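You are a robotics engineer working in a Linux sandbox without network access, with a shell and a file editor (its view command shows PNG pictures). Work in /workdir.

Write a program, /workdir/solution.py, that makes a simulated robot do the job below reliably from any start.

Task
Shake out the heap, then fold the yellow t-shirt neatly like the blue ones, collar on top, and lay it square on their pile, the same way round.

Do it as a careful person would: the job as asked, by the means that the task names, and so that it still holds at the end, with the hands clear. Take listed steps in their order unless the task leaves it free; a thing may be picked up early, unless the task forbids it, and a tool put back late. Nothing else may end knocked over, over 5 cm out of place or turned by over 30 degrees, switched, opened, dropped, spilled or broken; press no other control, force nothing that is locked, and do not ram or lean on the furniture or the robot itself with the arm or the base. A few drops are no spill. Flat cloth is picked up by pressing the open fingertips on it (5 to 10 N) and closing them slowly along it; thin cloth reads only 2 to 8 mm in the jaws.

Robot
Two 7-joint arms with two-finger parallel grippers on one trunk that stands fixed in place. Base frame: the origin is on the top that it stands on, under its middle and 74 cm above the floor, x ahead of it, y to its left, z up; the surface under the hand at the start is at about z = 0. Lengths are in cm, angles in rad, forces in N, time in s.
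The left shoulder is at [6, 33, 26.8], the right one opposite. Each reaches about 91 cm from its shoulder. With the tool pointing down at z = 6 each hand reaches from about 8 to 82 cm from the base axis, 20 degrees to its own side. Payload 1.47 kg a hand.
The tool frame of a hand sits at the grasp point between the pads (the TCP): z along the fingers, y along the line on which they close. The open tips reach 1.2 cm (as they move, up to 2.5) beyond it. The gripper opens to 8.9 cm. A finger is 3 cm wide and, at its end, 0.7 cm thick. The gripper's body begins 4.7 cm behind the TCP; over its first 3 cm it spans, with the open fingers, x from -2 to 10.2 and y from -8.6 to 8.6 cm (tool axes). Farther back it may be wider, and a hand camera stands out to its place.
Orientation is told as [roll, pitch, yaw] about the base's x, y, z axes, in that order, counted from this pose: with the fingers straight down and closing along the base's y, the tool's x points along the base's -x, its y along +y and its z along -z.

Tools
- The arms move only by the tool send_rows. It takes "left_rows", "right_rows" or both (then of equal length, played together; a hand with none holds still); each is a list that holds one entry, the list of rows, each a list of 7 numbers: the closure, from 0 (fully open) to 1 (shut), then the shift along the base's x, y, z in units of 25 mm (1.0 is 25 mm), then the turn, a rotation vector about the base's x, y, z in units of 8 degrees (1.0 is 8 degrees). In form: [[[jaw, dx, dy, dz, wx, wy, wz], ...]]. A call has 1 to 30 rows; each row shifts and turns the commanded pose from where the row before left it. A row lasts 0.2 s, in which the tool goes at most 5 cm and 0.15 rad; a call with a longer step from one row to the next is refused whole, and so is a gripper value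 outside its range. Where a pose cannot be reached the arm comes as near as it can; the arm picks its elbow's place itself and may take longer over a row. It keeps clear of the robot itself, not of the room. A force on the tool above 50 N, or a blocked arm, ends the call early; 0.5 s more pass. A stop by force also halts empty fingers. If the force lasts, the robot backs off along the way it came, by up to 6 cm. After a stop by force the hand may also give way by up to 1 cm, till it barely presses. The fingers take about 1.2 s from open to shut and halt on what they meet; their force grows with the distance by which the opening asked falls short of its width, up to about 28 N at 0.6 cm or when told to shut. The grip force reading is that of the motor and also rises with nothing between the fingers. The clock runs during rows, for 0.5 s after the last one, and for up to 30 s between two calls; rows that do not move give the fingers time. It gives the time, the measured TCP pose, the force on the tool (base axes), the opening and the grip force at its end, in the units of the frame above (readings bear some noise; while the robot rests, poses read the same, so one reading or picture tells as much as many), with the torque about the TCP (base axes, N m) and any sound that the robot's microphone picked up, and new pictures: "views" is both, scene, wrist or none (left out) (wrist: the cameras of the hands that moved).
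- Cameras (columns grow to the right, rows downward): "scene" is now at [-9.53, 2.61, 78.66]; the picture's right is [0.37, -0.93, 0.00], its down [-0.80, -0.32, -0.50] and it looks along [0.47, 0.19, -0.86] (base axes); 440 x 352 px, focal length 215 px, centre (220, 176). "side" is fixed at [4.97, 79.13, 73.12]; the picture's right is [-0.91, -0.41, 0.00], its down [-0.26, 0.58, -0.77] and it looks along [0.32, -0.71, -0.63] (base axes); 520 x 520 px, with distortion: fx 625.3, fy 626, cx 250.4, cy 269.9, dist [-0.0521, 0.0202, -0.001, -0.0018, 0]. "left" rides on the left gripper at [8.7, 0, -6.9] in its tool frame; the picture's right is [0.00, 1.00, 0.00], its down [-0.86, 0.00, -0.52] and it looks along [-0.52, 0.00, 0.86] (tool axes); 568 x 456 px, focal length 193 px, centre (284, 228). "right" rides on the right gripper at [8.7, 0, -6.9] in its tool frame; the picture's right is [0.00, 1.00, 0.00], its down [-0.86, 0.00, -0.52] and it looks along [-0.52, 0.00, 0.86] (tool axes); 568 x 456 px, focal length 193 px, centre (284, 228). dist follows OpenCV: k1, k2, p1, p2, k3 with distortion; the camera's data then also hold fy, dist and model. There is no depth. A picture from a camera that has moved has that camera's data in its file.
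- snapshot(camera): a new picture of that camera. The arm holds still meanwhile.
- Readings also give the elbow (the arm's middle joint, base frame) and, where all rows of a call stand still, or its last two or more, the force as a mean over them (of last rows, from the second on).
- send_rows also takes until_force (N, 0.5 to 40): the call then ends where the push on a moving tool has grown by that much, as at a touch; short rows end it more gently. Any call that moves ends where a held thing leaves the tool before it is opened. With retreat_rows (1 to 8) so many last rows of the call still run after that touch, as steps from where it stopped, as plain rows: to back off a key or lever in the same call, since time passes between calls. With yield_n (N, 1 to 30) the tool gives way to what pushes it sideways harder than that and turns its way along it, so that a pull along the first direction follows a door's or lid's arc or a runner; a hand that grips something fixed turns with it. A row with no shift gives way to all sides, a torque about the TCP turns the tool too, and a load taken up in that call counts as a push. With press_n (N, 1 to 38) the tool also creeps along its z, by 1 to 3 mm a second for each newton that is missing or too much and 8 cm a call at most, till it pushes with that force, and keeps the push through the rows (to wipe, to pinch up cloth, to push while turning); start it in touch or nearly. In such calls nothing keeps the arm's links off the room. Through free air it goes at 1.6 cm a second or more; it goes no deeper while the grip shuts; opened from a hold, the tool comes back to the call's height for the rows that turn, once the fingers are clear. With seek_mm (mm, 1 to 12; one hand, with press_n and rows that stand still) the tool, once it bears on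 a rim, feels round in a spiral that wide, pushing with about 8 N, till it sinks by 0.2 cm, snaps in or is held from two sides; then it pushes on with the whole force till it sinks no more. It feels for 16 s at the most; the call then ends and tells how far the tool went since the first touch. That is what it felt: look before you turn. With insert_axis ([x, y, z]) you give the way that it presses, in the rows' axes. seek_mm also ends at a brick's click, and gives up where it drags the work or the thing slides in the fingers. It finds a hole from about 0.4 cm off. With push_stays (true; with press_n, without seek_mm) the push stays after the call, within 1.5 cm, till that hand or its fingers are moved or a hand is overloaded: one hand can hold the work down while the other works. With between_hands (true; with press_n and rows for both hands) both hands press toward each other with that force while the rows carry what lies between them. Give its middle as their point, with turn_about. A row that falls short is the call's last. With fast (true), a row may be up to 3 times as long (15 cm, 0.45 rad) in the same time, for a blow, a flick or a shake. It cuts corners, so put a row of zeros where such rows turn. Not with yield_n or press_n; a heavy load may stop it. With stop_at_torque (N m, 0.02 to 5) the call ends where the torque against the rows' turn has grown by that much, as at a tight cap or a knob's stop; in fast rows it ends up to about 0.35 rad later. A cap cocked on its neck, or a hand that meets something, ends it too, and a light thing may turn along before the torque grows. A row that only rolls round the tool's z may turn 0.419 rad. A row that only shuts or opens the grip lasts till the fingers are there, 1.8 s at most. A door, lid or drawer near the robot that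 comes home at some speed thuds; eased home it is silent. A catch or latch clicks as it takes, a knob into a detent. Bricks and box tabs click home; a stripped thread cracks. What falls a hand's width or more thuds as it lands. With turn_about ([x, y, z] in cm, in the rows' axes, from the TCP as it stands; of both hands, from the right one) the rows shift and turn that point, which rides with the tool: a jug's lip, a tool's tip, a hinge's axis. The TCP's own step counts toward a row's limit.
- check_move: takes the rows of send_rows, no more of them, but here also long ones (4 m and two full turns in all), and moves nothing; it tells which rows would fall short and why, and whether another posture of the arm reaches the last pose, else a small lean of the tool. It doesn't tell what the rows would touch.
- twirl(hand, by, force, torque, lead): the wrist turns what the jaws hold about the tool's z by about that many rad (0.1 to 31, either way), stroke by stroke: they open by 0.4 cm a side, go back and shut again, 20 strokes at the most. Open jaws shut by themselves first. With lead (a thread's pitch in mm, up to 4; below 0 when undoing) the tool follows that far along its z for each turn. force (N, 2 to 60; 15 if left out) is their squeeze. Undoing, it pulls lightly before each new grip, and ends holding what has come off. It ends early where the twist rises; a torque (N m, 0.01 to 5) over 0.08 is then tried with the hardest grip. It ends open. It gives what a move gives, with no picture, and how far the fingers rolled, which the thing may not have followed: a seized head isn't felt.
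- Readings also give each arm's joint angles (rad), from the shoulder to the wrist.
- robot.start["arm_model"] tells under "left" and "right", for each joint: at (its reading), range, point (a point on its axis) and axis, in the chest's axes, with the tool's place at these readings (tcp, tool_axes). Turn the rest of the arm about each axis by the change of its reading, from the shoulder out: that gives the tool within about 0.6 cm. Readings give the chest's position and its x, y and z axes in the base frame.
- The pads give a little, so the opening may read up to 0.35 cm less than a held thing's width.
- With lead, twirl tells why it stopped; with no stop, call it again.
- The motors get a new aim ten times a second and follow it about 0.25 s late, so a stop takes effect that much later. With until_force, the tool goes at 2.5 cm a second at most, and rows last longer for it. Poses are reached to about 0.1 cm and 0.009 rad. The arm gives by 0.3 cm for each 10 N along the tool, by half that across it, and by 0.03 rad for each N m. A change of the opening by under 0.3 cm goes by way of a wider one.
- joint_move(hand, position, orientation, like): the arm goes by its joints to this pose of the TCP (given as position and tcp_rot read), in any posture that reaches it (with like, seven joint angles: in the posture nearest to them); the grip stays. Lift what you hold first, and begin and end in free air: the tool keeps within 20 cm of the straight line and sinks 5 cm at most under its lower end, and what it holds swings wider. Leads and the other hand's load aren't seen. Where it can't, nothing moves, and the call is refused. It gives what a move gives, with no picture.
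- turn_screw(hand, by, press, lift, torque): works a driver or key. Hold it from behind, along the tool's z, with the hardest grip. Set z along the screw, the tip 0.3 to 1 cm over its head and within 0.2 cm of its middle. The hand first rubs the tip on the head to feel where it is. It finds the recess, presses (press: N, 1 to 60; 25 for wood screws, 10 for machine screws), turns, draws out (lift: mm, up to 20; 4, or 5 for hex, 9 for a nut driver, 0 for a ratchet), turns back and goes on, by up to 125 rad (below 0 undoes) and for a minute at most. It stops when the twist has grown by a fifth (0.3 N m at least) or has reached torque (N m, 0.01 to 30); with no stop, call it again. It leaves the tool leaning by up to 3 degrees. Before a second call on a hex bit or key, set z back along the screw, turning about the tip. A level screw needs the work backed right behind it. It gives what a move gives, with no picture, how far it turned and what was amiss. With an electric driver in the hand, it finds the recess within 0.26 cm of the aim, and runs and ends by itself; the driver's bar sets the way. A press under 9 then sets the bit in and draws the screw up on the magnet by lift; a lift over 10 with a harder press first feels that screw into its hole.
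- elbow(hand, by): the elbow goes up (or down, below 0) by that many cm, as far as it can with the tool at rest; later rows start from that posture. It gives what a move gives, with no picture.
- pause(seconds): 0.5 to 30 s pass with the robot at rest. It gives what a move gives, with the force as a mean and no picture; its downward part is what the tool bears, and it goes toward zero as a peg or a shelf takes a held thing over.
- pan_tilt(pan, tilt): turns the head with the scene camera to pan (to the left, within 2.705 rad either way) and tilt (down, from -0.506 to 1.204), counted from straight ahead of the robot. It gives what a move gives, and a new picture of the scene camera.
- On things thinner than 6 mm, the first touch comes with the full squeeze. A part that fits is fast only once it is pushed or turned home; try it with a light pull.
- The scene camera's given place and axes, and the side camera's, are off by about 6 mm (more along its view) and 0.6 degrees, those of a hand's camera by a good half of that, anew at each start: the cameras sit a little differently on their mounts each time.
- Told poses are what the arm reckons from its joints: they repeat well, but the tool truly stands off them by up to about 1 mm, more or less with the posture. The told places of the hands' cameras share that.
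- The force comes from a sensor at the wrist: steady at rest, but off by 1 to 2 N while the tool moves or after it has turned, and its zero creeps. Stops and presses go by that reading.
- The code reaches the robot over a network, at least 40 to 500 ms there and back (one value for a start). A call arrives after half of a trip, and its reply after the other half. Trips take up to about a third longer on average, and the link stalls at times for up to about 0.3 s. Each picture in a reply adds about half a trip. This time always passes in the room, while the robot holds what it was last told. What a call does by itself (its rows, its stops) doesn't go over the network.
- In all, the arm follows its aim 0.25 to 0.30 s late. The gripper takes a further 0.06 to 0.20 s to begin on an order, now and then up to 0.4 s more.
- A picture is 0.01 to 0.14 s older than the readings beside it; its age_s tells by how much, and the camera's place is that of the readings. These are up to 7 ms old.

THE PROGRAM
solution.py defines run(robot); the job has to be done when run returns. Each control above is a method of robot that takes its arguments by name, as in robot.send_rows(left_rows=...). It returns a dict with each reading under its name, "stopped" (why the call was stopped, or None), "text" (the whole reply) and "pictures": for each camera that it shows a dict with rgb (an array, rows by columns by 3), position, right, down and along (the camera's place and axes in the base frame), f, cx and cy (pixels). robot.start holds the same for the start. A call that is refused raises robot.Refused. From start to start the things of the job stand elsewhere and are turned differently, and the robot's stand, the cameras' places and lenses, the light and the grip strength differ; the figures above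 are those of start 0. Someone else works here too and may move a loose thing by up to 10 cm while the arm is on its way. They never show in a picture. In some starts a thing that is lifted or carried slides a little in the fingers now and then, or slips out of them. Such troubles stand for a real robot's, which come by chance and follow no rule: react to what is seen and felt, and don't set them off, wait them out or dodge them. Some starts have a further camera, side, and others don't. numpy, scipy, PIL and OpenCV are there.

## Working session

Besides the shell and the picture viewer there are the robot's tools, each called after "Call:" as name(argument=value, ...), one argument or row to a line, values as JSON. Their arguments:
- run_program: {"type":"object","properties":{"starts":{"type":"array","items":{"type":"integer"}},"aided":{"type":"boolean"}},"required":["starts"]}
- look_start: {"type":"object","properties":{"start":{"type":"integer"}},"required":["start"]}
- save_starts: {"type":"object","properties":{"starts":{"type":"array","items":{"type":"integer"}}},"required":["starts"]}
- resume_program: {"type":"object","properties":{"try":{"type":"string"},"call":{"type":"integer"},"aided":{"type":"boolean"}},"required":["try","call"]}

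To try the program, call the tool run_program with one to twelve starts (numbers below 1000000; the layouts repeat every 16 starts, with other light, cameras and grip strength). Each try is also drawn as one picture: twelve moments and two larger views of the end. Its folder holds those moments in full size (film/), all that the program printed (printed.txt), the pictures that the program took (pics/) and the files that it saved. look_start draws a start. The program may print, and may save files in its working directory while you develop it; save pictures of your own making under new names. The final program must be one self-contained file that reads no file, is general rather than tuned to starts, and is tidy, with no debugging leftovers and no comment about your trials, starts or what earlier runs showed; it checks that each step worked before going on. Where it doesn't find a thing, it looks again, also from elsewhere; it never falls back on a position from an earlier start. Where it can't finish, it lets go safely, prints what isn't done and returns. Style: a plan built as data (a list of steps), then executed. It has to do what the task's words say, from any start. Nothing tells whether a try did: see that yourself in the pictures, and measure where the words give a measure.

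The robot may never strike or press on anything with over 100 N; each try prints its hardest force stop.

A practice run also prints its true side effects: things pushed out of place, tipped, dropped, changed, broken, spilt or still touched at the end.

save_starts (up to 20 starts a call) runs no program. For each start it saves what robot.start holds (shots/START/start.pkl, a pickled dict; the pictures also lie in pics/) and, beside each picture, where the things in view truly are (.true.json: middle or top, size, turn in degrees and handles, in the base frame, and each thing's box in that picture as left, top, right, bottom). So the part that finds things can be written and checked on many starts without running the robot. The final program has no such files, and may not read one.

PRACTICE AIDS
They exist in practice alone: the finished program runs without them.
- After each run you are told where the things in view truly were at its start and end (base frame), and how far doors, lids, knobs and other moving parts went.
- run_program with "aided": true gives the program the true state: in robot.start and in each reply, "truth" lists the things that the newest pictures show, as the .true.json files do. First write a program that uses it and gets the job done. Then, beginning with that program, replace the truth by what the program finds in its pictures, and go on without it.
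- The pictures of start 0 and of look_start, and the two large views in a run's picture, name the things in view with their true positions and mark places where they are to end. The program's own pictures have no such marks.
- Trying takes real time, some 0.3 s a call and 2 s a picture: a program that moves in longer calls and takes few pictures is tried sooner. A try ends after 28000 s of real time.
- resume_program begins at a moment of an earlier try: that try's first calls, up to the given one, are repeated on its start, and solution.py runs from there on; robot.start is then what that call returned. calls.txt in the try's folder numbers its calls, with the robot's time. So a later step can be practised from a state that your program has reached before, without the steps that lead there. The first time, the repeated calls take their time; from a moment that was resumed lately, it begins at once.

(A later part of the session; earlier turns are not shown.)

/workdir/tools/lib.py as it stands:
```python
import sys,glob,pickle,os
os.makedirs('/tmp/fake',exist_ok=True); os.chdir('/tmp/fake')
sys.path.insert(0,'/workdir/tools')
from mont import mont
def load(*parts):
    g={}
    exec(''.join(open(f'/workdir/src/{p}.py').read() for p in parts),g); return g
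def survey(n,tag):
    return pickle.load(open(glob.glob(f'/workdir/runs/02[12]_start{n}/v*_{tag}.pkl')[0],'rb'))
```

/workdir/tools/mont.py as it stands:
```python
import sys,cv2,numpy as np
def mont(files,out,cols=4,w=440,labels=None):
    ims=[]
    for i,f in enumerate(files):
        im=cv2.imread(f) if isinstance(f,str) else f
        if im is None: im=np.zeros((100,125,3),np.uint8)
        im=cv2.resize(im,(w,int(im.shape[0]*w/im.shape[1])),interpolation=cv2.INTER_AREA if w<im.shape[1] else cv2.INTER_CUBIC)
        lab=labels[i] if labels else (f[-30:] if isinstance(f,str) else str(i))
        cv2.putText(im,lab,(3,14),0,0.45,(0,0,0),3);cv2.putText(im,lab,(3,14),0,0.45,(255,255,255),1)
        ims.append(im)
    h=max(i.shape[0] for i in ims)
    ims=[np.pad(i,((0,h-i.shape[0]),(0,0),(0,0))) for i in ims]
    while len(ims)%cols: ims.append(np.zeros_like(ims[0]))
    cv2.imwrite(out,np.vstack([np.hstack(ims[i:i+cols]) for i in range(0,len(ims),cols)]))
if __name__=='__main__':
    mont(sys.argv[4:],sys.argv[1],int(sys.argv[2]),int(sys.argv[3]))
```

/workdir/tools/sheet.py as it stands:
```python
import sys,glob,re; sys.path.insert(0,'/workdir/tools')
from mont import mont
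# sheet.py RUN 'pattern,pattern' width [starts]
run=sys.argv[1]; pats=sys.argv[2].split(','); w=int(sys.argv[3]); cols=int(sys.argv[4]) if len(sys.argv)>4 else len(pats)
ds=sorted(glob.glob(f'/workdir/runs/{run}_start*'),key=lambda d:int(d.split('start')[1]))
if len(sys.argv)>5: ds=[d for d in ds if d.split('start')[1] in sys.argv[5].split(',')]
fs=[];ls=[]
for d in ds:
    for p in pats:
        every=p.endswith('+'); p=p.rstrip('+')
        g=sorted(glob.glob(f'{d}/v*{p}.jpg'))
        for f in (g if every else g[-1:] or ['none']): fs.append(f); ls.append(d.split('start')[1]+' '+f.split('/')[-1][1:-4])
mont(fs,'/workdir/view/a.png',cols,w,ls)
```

View /workdir/view/a.png

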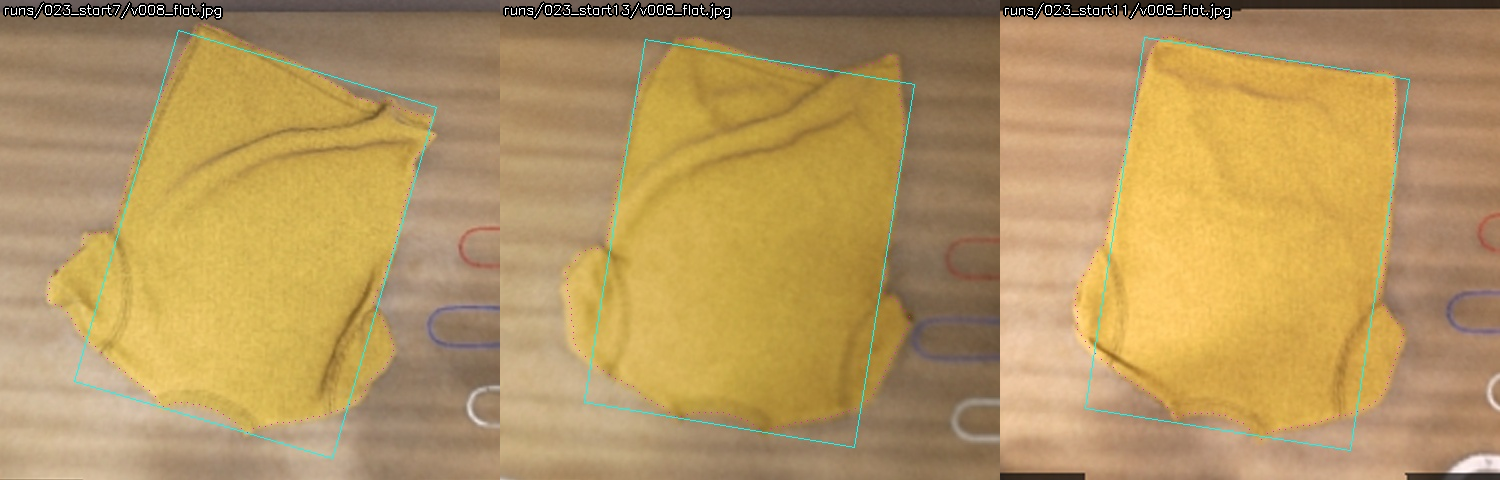

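```bash
cd /workdir && grep -n "def release" -A5 runs/008_start7/solution.py | cut -c1-220; for s in 1 5 7 8 11 12 13; do echo $s $(grep -h STEP runs/023_start$s/log.txt | sed 's/STEP //; s/ r[0-9]*$//' | head -13 | tr '\n' ';'); done; ls runs/023_start1/state*
```

```text
349:def release(a,hands):
350-    a.follow([{h:a.pose[h].but(jaw=PINCH_JAW) for h in hands}],touching=True)
351-def lay(a,b,end,way,length,drag=3):
352-    """the bar ends at `end`, having moved along `way`"""
353-    start=end-way*(length+drag)
354-    path=b.to(at(start,length+4))+b.to(at(start+way*6,length-3))+b.to(at(end-way*3,4))+b.to(at(end,1.2))
1 look over the table @0;pick up the heap @6;shake it out @14;take its lowest corner @16;lay it out corner to corner @25;lay it out by the shoulders @34;lay it flat by the hem @50;fold in the right side @66;fold in the right side @88;fold in the right side @93;fold in the right side @98;fold in the right side @103;fold in the right side @108;
5 look over the table @0;pick up the heap @6;shake it out @14;take its lowest corner @16;lay it out corner to corner @25;lay it out by the shoulders @34;lay it flat by the hem @50;fold in the right side @66;fold in the right side @86;fold in the right side @90;fold in the right side @94;fold in the right side @98;fold in the right side @102;
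7 look over the table @0;pick up the heap @6;shake it out @14;take its lowest corner @16;lay it out corner to corner @25;lay it out by the shoulders @34;lay it flat by the hem @50;fold in the right side @68;fold in the left side @98;fold the collar end over @125;bring the pile up to it @136;lay it on the pile @149;put the pile back @161;
8 look over the table @0;pick up the heap @6;shake it out @14;take its lowest corner @16;lay it out corner to corner @25;lay it flat by the hem @35;fold in the right side @51;fold in the left side @80;fold in the left side @102;fold in the left side @106;fold in the left side @110;fold in the left side @114;fold in the left side @118;
11 look over the table @0;pick up the heap @6;shake it out @14;take its lowest corner @16;lay it out corner to corner @25;lay it out by the shoulders @35;lay it flat by the hem @51;fold in the right side @67;fold in the left side @97;fold the collar end over @124;bring the pile up to it @139;lay it on the pile @152;put the pile back @164;
12 look over the table @0;pick up the heap @6;shake it out @14;take its lowest corner @16;lay it out corner to corner @25;lay it out by the shoulders @34;lay it flat by the hem @50;fold in the right side @66;fold in the left side @86;fold the collar end over @113;bring the pile up to it @124;lay it on the pile @142;put the pile back @154;
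13 look over the table @0;pick up the heap @6;shake it out @14;take its lowest corner @16;lay it out corner to corner @25;lay it out by the shoulders @34;lay it flat by the hem @50;fold in the right side @68;fold in the left side @98;fold the collar end over @125;bring the pile up to it @136;lay it on the pile @149;put the pile back @161;
runs/023_start1/state006.pkl
runs/023_start1/state014.pkl
runs/023_start1/state016.pkl
runs/023_start1/state025.pkl
runs/023_start1/state034.pkl
runs/023_start1/state050.pkl
runs/023_start1/state066.pkl
runs/023_start1/state088.pkl
runs/023_start1/state093.pkl
runs/023_start1/state098.pkl
runs/023_start1/state103.pkl
runs/023_start1/state108.pkl
runs/023_start1/state113.pkl
runs/023_start1/state118.pkl
runs/023_start1/state123.pkl
runs/023_start1/state128.pkl
runs/023_start1/state133.pkl
runs/023_start1/state138.pkl
runs/023_start1/state143.pkl
runs/023_start1/state148.pkl
runs/023_start1/state153.pkl
```

```bash
cd /workdir && cat > /tmp/t.py <<'EOF'
import sys; sys.path.insert(0,'/workdir/tools')
from lib import *
import cv2,numpy as np
fs=[]
for s in (11,12,13):
    L=sorted(glob.glob(f'/workdir/runs/023_start{s}/v*_pile.pkl'))[:1]+sorted(glob.glob(f'/workdir/runs/023_start{s}/v*_load.pkl'))
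    for f in [L[0],L[1],L[-1]]:
        p=pickle.load(open(f,'rb'))[0]; n=f'/tmp/fake/r{len(fs)}.png'; cv2.imwrite(n,np.asarray(p['rgb'])[...,::-1]); fs.append(n)
mont(fs,'/workdir/view/a.png',3,480)
EOF
python3 /tmp/t.py
```

```text
(no output)
```

View /workdir/view/a.png

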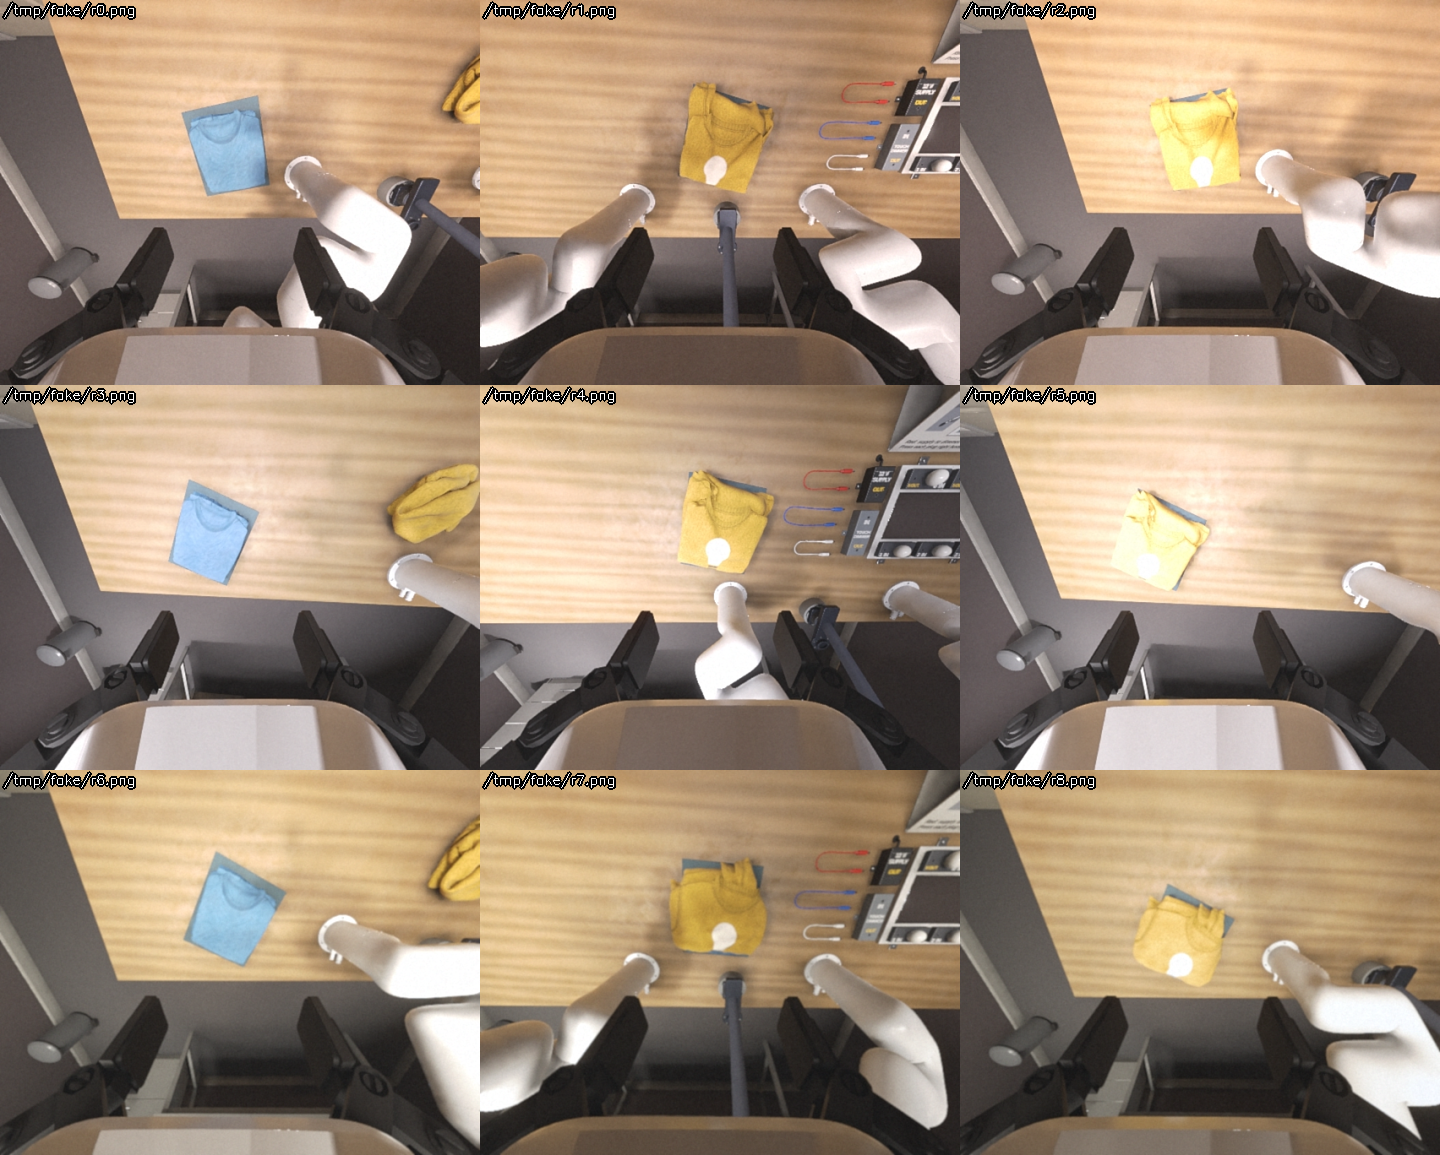

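```bash
cd /workdir && python3 tools/sheet.py 023 'shoulders+' 260 7 0,2,3,9,11,12,15 2>/dev/null; grep -h hover runs/023_start8/log.txt | tr '\n' ';'; echo; grep -h hover runs/023_start9/log.txt | tr '\n' ';'; echo; cat runs/023_start*/log.txt | grep hover | awk '{print int($3)","int($4)}' | sort | uniq -c | sort -rn | head -30 | tr '\n' ';'; echo; grep -h '^off' runs/023_start*/log.txt | grep -v 'as much as was asked' | cut -c1-260 | sort | uniq | head -20
```

```text
hover right 0.0 0.0;hover left 0.0 0.0;hover left 0.0 0.0;hover right 0.375 0.0;hover right 0.0 0.0;hover left 0.0 0.0;hover left 0.0 0.0;hover left 0.0 0.0;hover left 29.0625 0.0;hover left 29.0625 0.0;hover left 29.0625 0.0;hover left 29.0625 0.0;hover left 29.0625 0.0;hover left 29.0625 0.0;hover left 29.0625 0.0;hover left 29.0625 0.0;hover left 29.0625 0.0;hover left 29.0625 0.0;hover left 29.0625 0.0;hover left 29.0625 0.0;hover left 29.0625 0.0;hover left 29.0625 0.0;hover left 29.0625 0.0;
hover right 0.0 0.0;hover left 0.0 0.0;hover left 0.0 0.0;hover right 0.0 0.0;hover left 0.0 0.0;hover left 0.0 0.0;hover left 0.0 0.0;hover right 0.0 0.0;hover right 0.0 0.0;hover left 0.0 0.0;hover right 0.0 0.0;hover left 0.0 0.0;hover left 0.0 0.0;hover left 31.75 0.0;hover left 32.125 0.0;hover left 0.0 0.0;hover left 29.75 0.0;hover left 23.125 0.0;hover left 27.875 0.0;hover left 28.75 0.0;hover left 23.6875 0.0;hover left 23.875 0.0;hover left 28.0 0.0;hover left 22.9375 0.0;
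    135 0,0;     16 29,0;     12 11,0;      9 15,0;      3 23,0;      2 28,0;      2 12,0;      1 32,0;      1 31,0;      1 27,0;      1 22,0;      1 16,0;      1 1,0;
off left [0.92 0.01] [32. 50. 38.] stops so far: 1, the hardest at 50 N
off left [1.85 0.01] [37.8 22.4 39.2] stops so far: 1, the hardest at 50 N
off left [21.42  0.76] [36.9 15.4 39.2] right hand out of reach, approached as far as the arm can: row 1 (row 1: the arm would meet the other arm; short by 2.1 cm and 0.0 rad) | stops so far: 1, the hardest at 50 N
off left [4.7  0.08] [25.  35.9  4.6] left hand out of reach, approached as far as the arm can: row 20 (row 20: the arm would meet the robot's body; short by 1.6 cm and 0.0 rad)
off right [0.29 0.11] [43.  22.9 15.2] right hand out of reach, approached as far as the arm can: row 1 (row 1: the arm would meet the other arm; short by 0.3 cm and 0.105 rad)
off right [1.134e+01 1.000e-02] [61.5 -8.  13. ] right hand out of reach, approached as far as the arm can: row 1 (row 1: joint 1 at its end (1 is at the shoulder); short by 1.7 cm and 0.0 rad)
off right [1.246e+01 1.000e-02] [61.5 -8.  13. ] right hand out of reach, approached as far as the arm can: row 1 (row 1: joint 1 at its end (1 is at the shoulder); short by 2.3 cm and 0.0 rad)
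off right [1.87 0.11] [ 32.  -34.2  38. ] 
off right [10.39  0.  ] [61.9  3.1 16. ] right hand out of reach, approached as far as the arm can: row 1 (row 1: joint 1 at its end (1 is at the shoulder); short by 1.0 cm and 0.0 rad)
off right [10.44  0.02] [61.5 -8.  13. ] right hand out of reach, approached as far as the arm can: row 1 (row 1: joint 1 at its end (1 is at the shoulder); short by 2.3 cm and 0.0 rad)
off right [11.17  0.11] [42.2 23.4  4. ] right hand out of reach, approached as far as the arm can: row 1 (row 1: the arm would meet the other arm; short by 3.7 cm and 0.035 rad)
off right [2.17 0.11] [42.2 23.4 13. ] right hand out of reach, approached as far as the arm can: row 10 (row 10: the arm would meet the other arm; short by 0.4 cm and 0.017 rad)
off right [25.    0.77] [35.6  4.1 39.2] right hand out of reach, approached as far as the arm can: row 1 (row 1: the arm would meet the other arm; short by 2.1 cm and 0.0 rad) | stops so far: 1, the hardest at 50 N
off right [3.03 0.01] [25.   8.6  4.6] left hand out of reach, approached as far as the arm can: row 20 (row 20: the arm would meet the robot's body; short by 1.6 cm and 0.0 rad)
off right [3.23 0.01] [62.5  1.8 16. ] right hand out of reach, approached as far as the arm can: row 1 (row 1: joint 1 at its end (1 is at the shoulder); short by 3.2 cm and 0.0 rad)
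off right [3.33 0.01] [41.3 22.2 19.8] right hand out of reach, approached as far as the arm can: row 5 (row 5: the arm would meet the other arm; short by 3.2 cm and 0.0 rad)
off right [3.48 0.02] [40.5 21.1 19.8] right hand out of reach, approached as far as the arm can: row 5 (row 5: the arm would meet the other arm; short by 1.5 cm and 0.0 rad) | stops so far: 1, the hardest at 50 N | stopped in row 5 (left hand): the force on t
off right [4.37 0.01] [62.3  2.2 16. ] right hand out of reach, approached as far as the arm can: row 1 (row 1: joint 1 at its end (1 is at the shoulder); short by 1.7 cm and 0.0 rad)
off right [5.9  0.01] [62.2  2.6 16. ] right hand out of reach, approached as far as the arm can: row 1 (row 1: joint 1 at its end (1 is at the shoulder); short by 2.3 cm and 0.0 rad)
off right [7.85 0.01] [62.  3. 16.] right hand out of reach, approached as far as the arm can: row 1 (row 1: joint 1 at its end (1 is at the shoulder); short by 3.3 cm and 0.0 rad)
```

View /workdir/view/a.png

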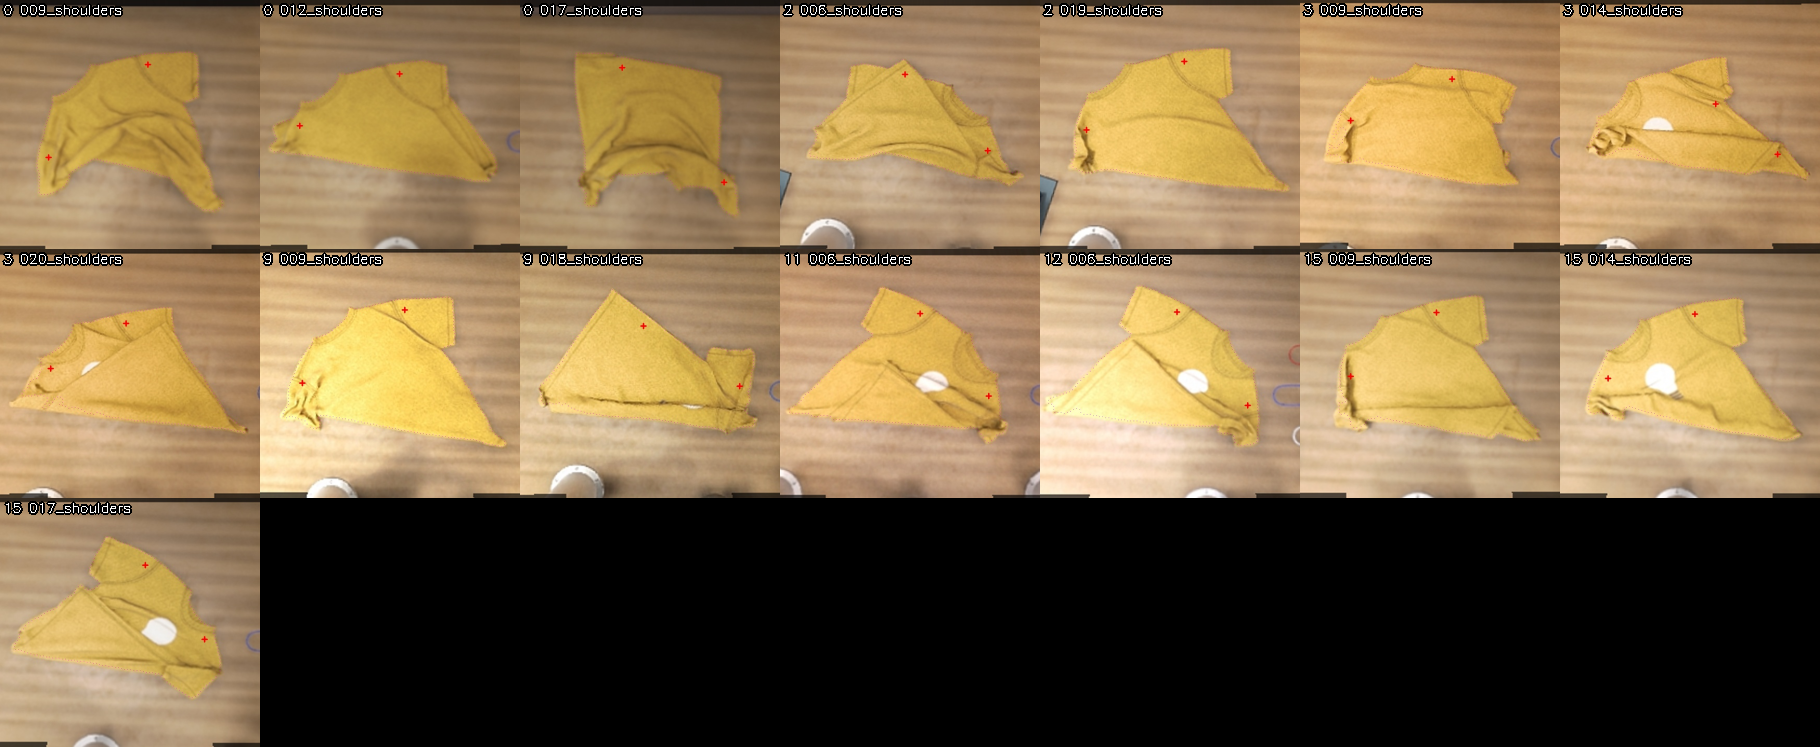

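```bash
cd /workdir && ls runs/023_start8/pics/*.png | sed 's/.*\///' | tr '\n' ' '; python3 tools/mont.py view/a.png 3 480 $(ls runs/023_start8/pics/*_left.png | tail -1) $(ls runs/023_start9/pics/*_left.png | tail -1) $(ls runs/023_start8/pics/*_right.png | sed -n 3p)
```

```text
000_left.png 000_right.png 000_scene.png 000_side.png 003_left.png 005_left.png 008_left.png 010_left.png 015_right.png 026_left.png 028_left.png 048_left.png 051_left.png 054_left.png 070_left.png 073_right.png 082_left.png 086_right.png 094_left.png 097_left.png 105_left.png 107_left.png 116_left.png 118_left.png 126_left.png 128_left.png 133_left.png 137_left.png 141_left.png 146_left.png 150_left.png 154_left.png 159_left.png 163_left.png 167_left.png 172_left.png 176_left.png 180_left.png 184_left.png 189_left.png 
```

View /workdir/view/a.png

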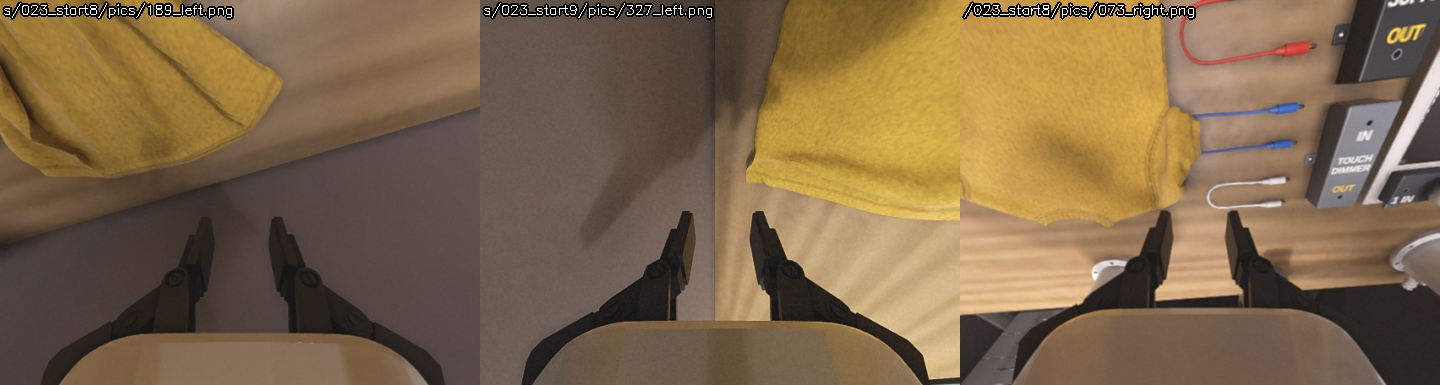

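```bash
cd /workdir && cat > /tmp/t.py <<'EOF'
import re,glob,math,collections
for d in sorted(glob.glob('/workdir/runs/023_start*')):
    step='';out=[]
    for l in open(d+'/log.txt'):
        if l.startswith('STEP'): step=l[5:22]
        for h,x,y,z,j,ez in re.findall(r'([LR])\[(\S+) (\S+) (\S+)\] F\[[^]]*\] o\S+ j7 (\S+) ez(\d+)',l):
            dist=math.hypot(float(x)-6,float(y)-(33 if h=='L' else -33))
            if int(ez)<40: out.append(f'{l.split()[0]}{h} d{dist:.0f} z{float(z):.0f} e{ez}')
    print(d[-7:],len(out),'; '.join(out[:14]))
EOF
python3 /tmp/t.py; awk '/STEP fold in the right/,/SETBACK/' runs/023_start1/log.txt | grep '^  #' | head -18 | sed 's/L\[.*R\[/R[/' | cut -c1-100
```

```text
_start0 19 #55R d70 z6 e38; #56R d70 z2 e36; #57R d70 z3 e36; #70R d84 z15 e36; #72R d84 z6 e31; #73R d84 z3 e29; #74R d84 z3 e29; #85R d70 z6 e36; #86R d70 z3 e34; #87R d70 z3 e34; #100R d79 z15 e38; #102R d79 z6 e34; #103R d79 z3 e32; #104R d78 z3 e33
_start1 67 #62R d66 z4 e39; #78R d61 z18 e36; #79R d65 z16 e35; #81R d65 z7 e31; #82R d65 z3 e30; #83R d65 z3 e30; #84R d66 z3 e30; #85R d69 z5 e28; #86R d69 z5 e27; #87R d69 z5 e27; #88R d69 z18 e35; #89R d69 z18 e35; #90R d65 z15 e35; #92R d65 z15 e35
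start11 3 #142L d25 z12 e23; #143L d25 z2 e25; #144L d27 z15 e27
start12 30 #53R d81 z15 e39; #55R d81 z6 e35; #56R d81 z3 e33; #57R d80 z3 e34; #62R d77 z4 e35; #63R d77 z4 e35; #64R d77 z13 e39; #73R d69 z4 e37; #81R d68 z3 e39; #82R d70 z3 e36; #83R d72 z4 e36; #121R d77 z5 e36; #122R d79 z13 e39; #127L d74 z12 e34
start13 2 #145L d53 z2 e39; #159R d32 z18 e39
start15 48 #54R d70 z6 e39; #55R d70 z3 e37; #56R d70 z3 e37; #69R d79 z15 e39; #71R d79 z6 e35; #72R d79 z4 e34; #73R d78 z3 e34; #74R d78 z6 e36; #75R d78 z6 e36; #76R d79 z3 e34; #77R d78 z3 e34; #98R d75 z4 e36; #99R d74 z4 e36; #100R d74 z13 e39
_start2 13 #92R d66 z6 e38; #93R d66 z3 e36; #94R d66 z3 e37; #105R d65 z7 e37; #106R d65 z3 e35; #107R d64 z3 e35; #116R d64 z15 e38; #118R d64 z6 e35; #119R d64 z3 e34; #120R d64 z3 e34; #142L d22 z13 e38; #226R d56 z7 e39; #227R d56 z3 e38
_start3 1 #181R d67 z3 e38
_start5 61 #70R d31 z7 e39; #83R d66 z4 e32; #84R d67 z4 e29; #85R d67 z4 e29; #86R d67 z8 e31; #87R d67 z8 e31; #88R d67 z10 e32; #89R d67 z10 e32; #90R d67 z11 e32; #91R d67 z11 e32; #92R d66 z12 e33; #93R d67 z12 e33; #94R d66 z13 e33; #95R d66 z13 e33
_start7 11 #39L d64 z6 e37; #40L d64 z3 e36; #41L d63 z3 e36; #75R d39 z4 e39; #120L d69 z3 e39; #121L d70 z3 e37; #122L d70 z4 e36; #139L d28 z12 e25; #140L d28 z2 e24; #141L d36 z15 e28; #145L d53 z2 e39
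_start8 8 #40R d75 z6 e38; #41R d75 z3 e36; #42R d75 z3 e36; #47R d74 z4 e36; #48R d74 z4 e36; #58R d69 z4 e37; #67R d69 z3 e38; #68R d71 z4 e37
_start9 28 #71R d69 z6 e38; #72R d69 z3 e36; #73R d68 z3 e38; #134R d64 z15 e39; #240R d62 z16 e27; #242R d62 z15 e26; #243R d62 z18 e27; #246R d63 z15 e27; #248R d62 z15 e25; #249R d62 z18 e27; #252R d62 z15 e28; #254R d62 z15 e26; #255R d62 z18 e27; #258R d63 z15 e28
  #67 r1161 t164.3  R[32.0 -29.9 40.6] F[-0.4 0.0 0.5] o8.89 j7 1.3 ez50
  #68 r1163 t166.6  R[31.4 -9.3 15.6] F[-0.5 -0.1 1.3] o4.2 j7 1.0 ez55
  #70 r1165 t167.8  R[31.5 -9.2 6.7] F[-0.5 -0.3 0.3] o4.2 j7 0.8 ez56
  #71 r1171 t169.1  R[31.5 -9.0 2.6] F[-1.8 1.4 9.1] o4.3 j7 0.6 ez56
  #72 r1197 t172.0  R[31.6 -7.2 2.8] F[0.4 -1.3 7.9] o0.35 j7 0.6 ez55
  #73 r1222 t175.0  R[30.9 7.7 4.4] F[-0.4 0.1 0.6] o0.35 j7 0.7 ez52
  #74 r1239 t177.2  R[30.9 11.2 12.6] F[-0.5 0.0 0.4] o2.48 j7 0.8 ez53
  #75 r1247 t180.9  R[32.0 -29.6 40.7] F[-0.5 0.3 0.7] o8.89 j7 1.5 ez48
  #77 r1251 t184.4  R[32.0 -29.6 40.7] F[-0.4 0.2 0.6] o8.89 j7 1.5 ez48
  #78 r1257 t191.9  R[61.2 -6.3 18.4] F[0.9 -0.3 -1.2] o4.79 j7 -1.8 ez36
  #79 r1260 t193.9  R[63.9 -3.6 15.8] F[1.4 -0.1 -1.8] o4.3 j7 -2.1 ez35
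  #81 r1263 t195.2  R[63.9 -3.6 6.9] F[0.9 0.1 -1.7] o4.3 j7 -2.0 ez31
  #82 r1273 t196.5  R[63.9 -3.6 2.9] F[0.8 -0.3 2.1] o4.3 j7 -2.0 ez30
  #83 r1293 t197.3  R[63.9 -3.4 2.8] F[0.3 0.5 4.1] o4.38 j7 -2.0 ez30
  #84 r1326 t200.2  R[63.9 -1.6 2.9] F[0.7 -2.0 5.5] o0.32 j7 -2.0 ez30
  #85 r1342 t202.3  R[63.8 5.0 5.4] F[0.9 -0.1 -2.3] o0.32 j7 -2.0 ez28
  #86 r1353 t203.8  R[63.8 5.2 5.2] F[1.0 -0.1 -1.7] o2.52 j7 -2.0 ez27
  #89 r1360 t208.4  R[63.8 5.0 17.9] F[1.2 -0.1 -1.7] o6.23 j7 -2.1 ez35
```

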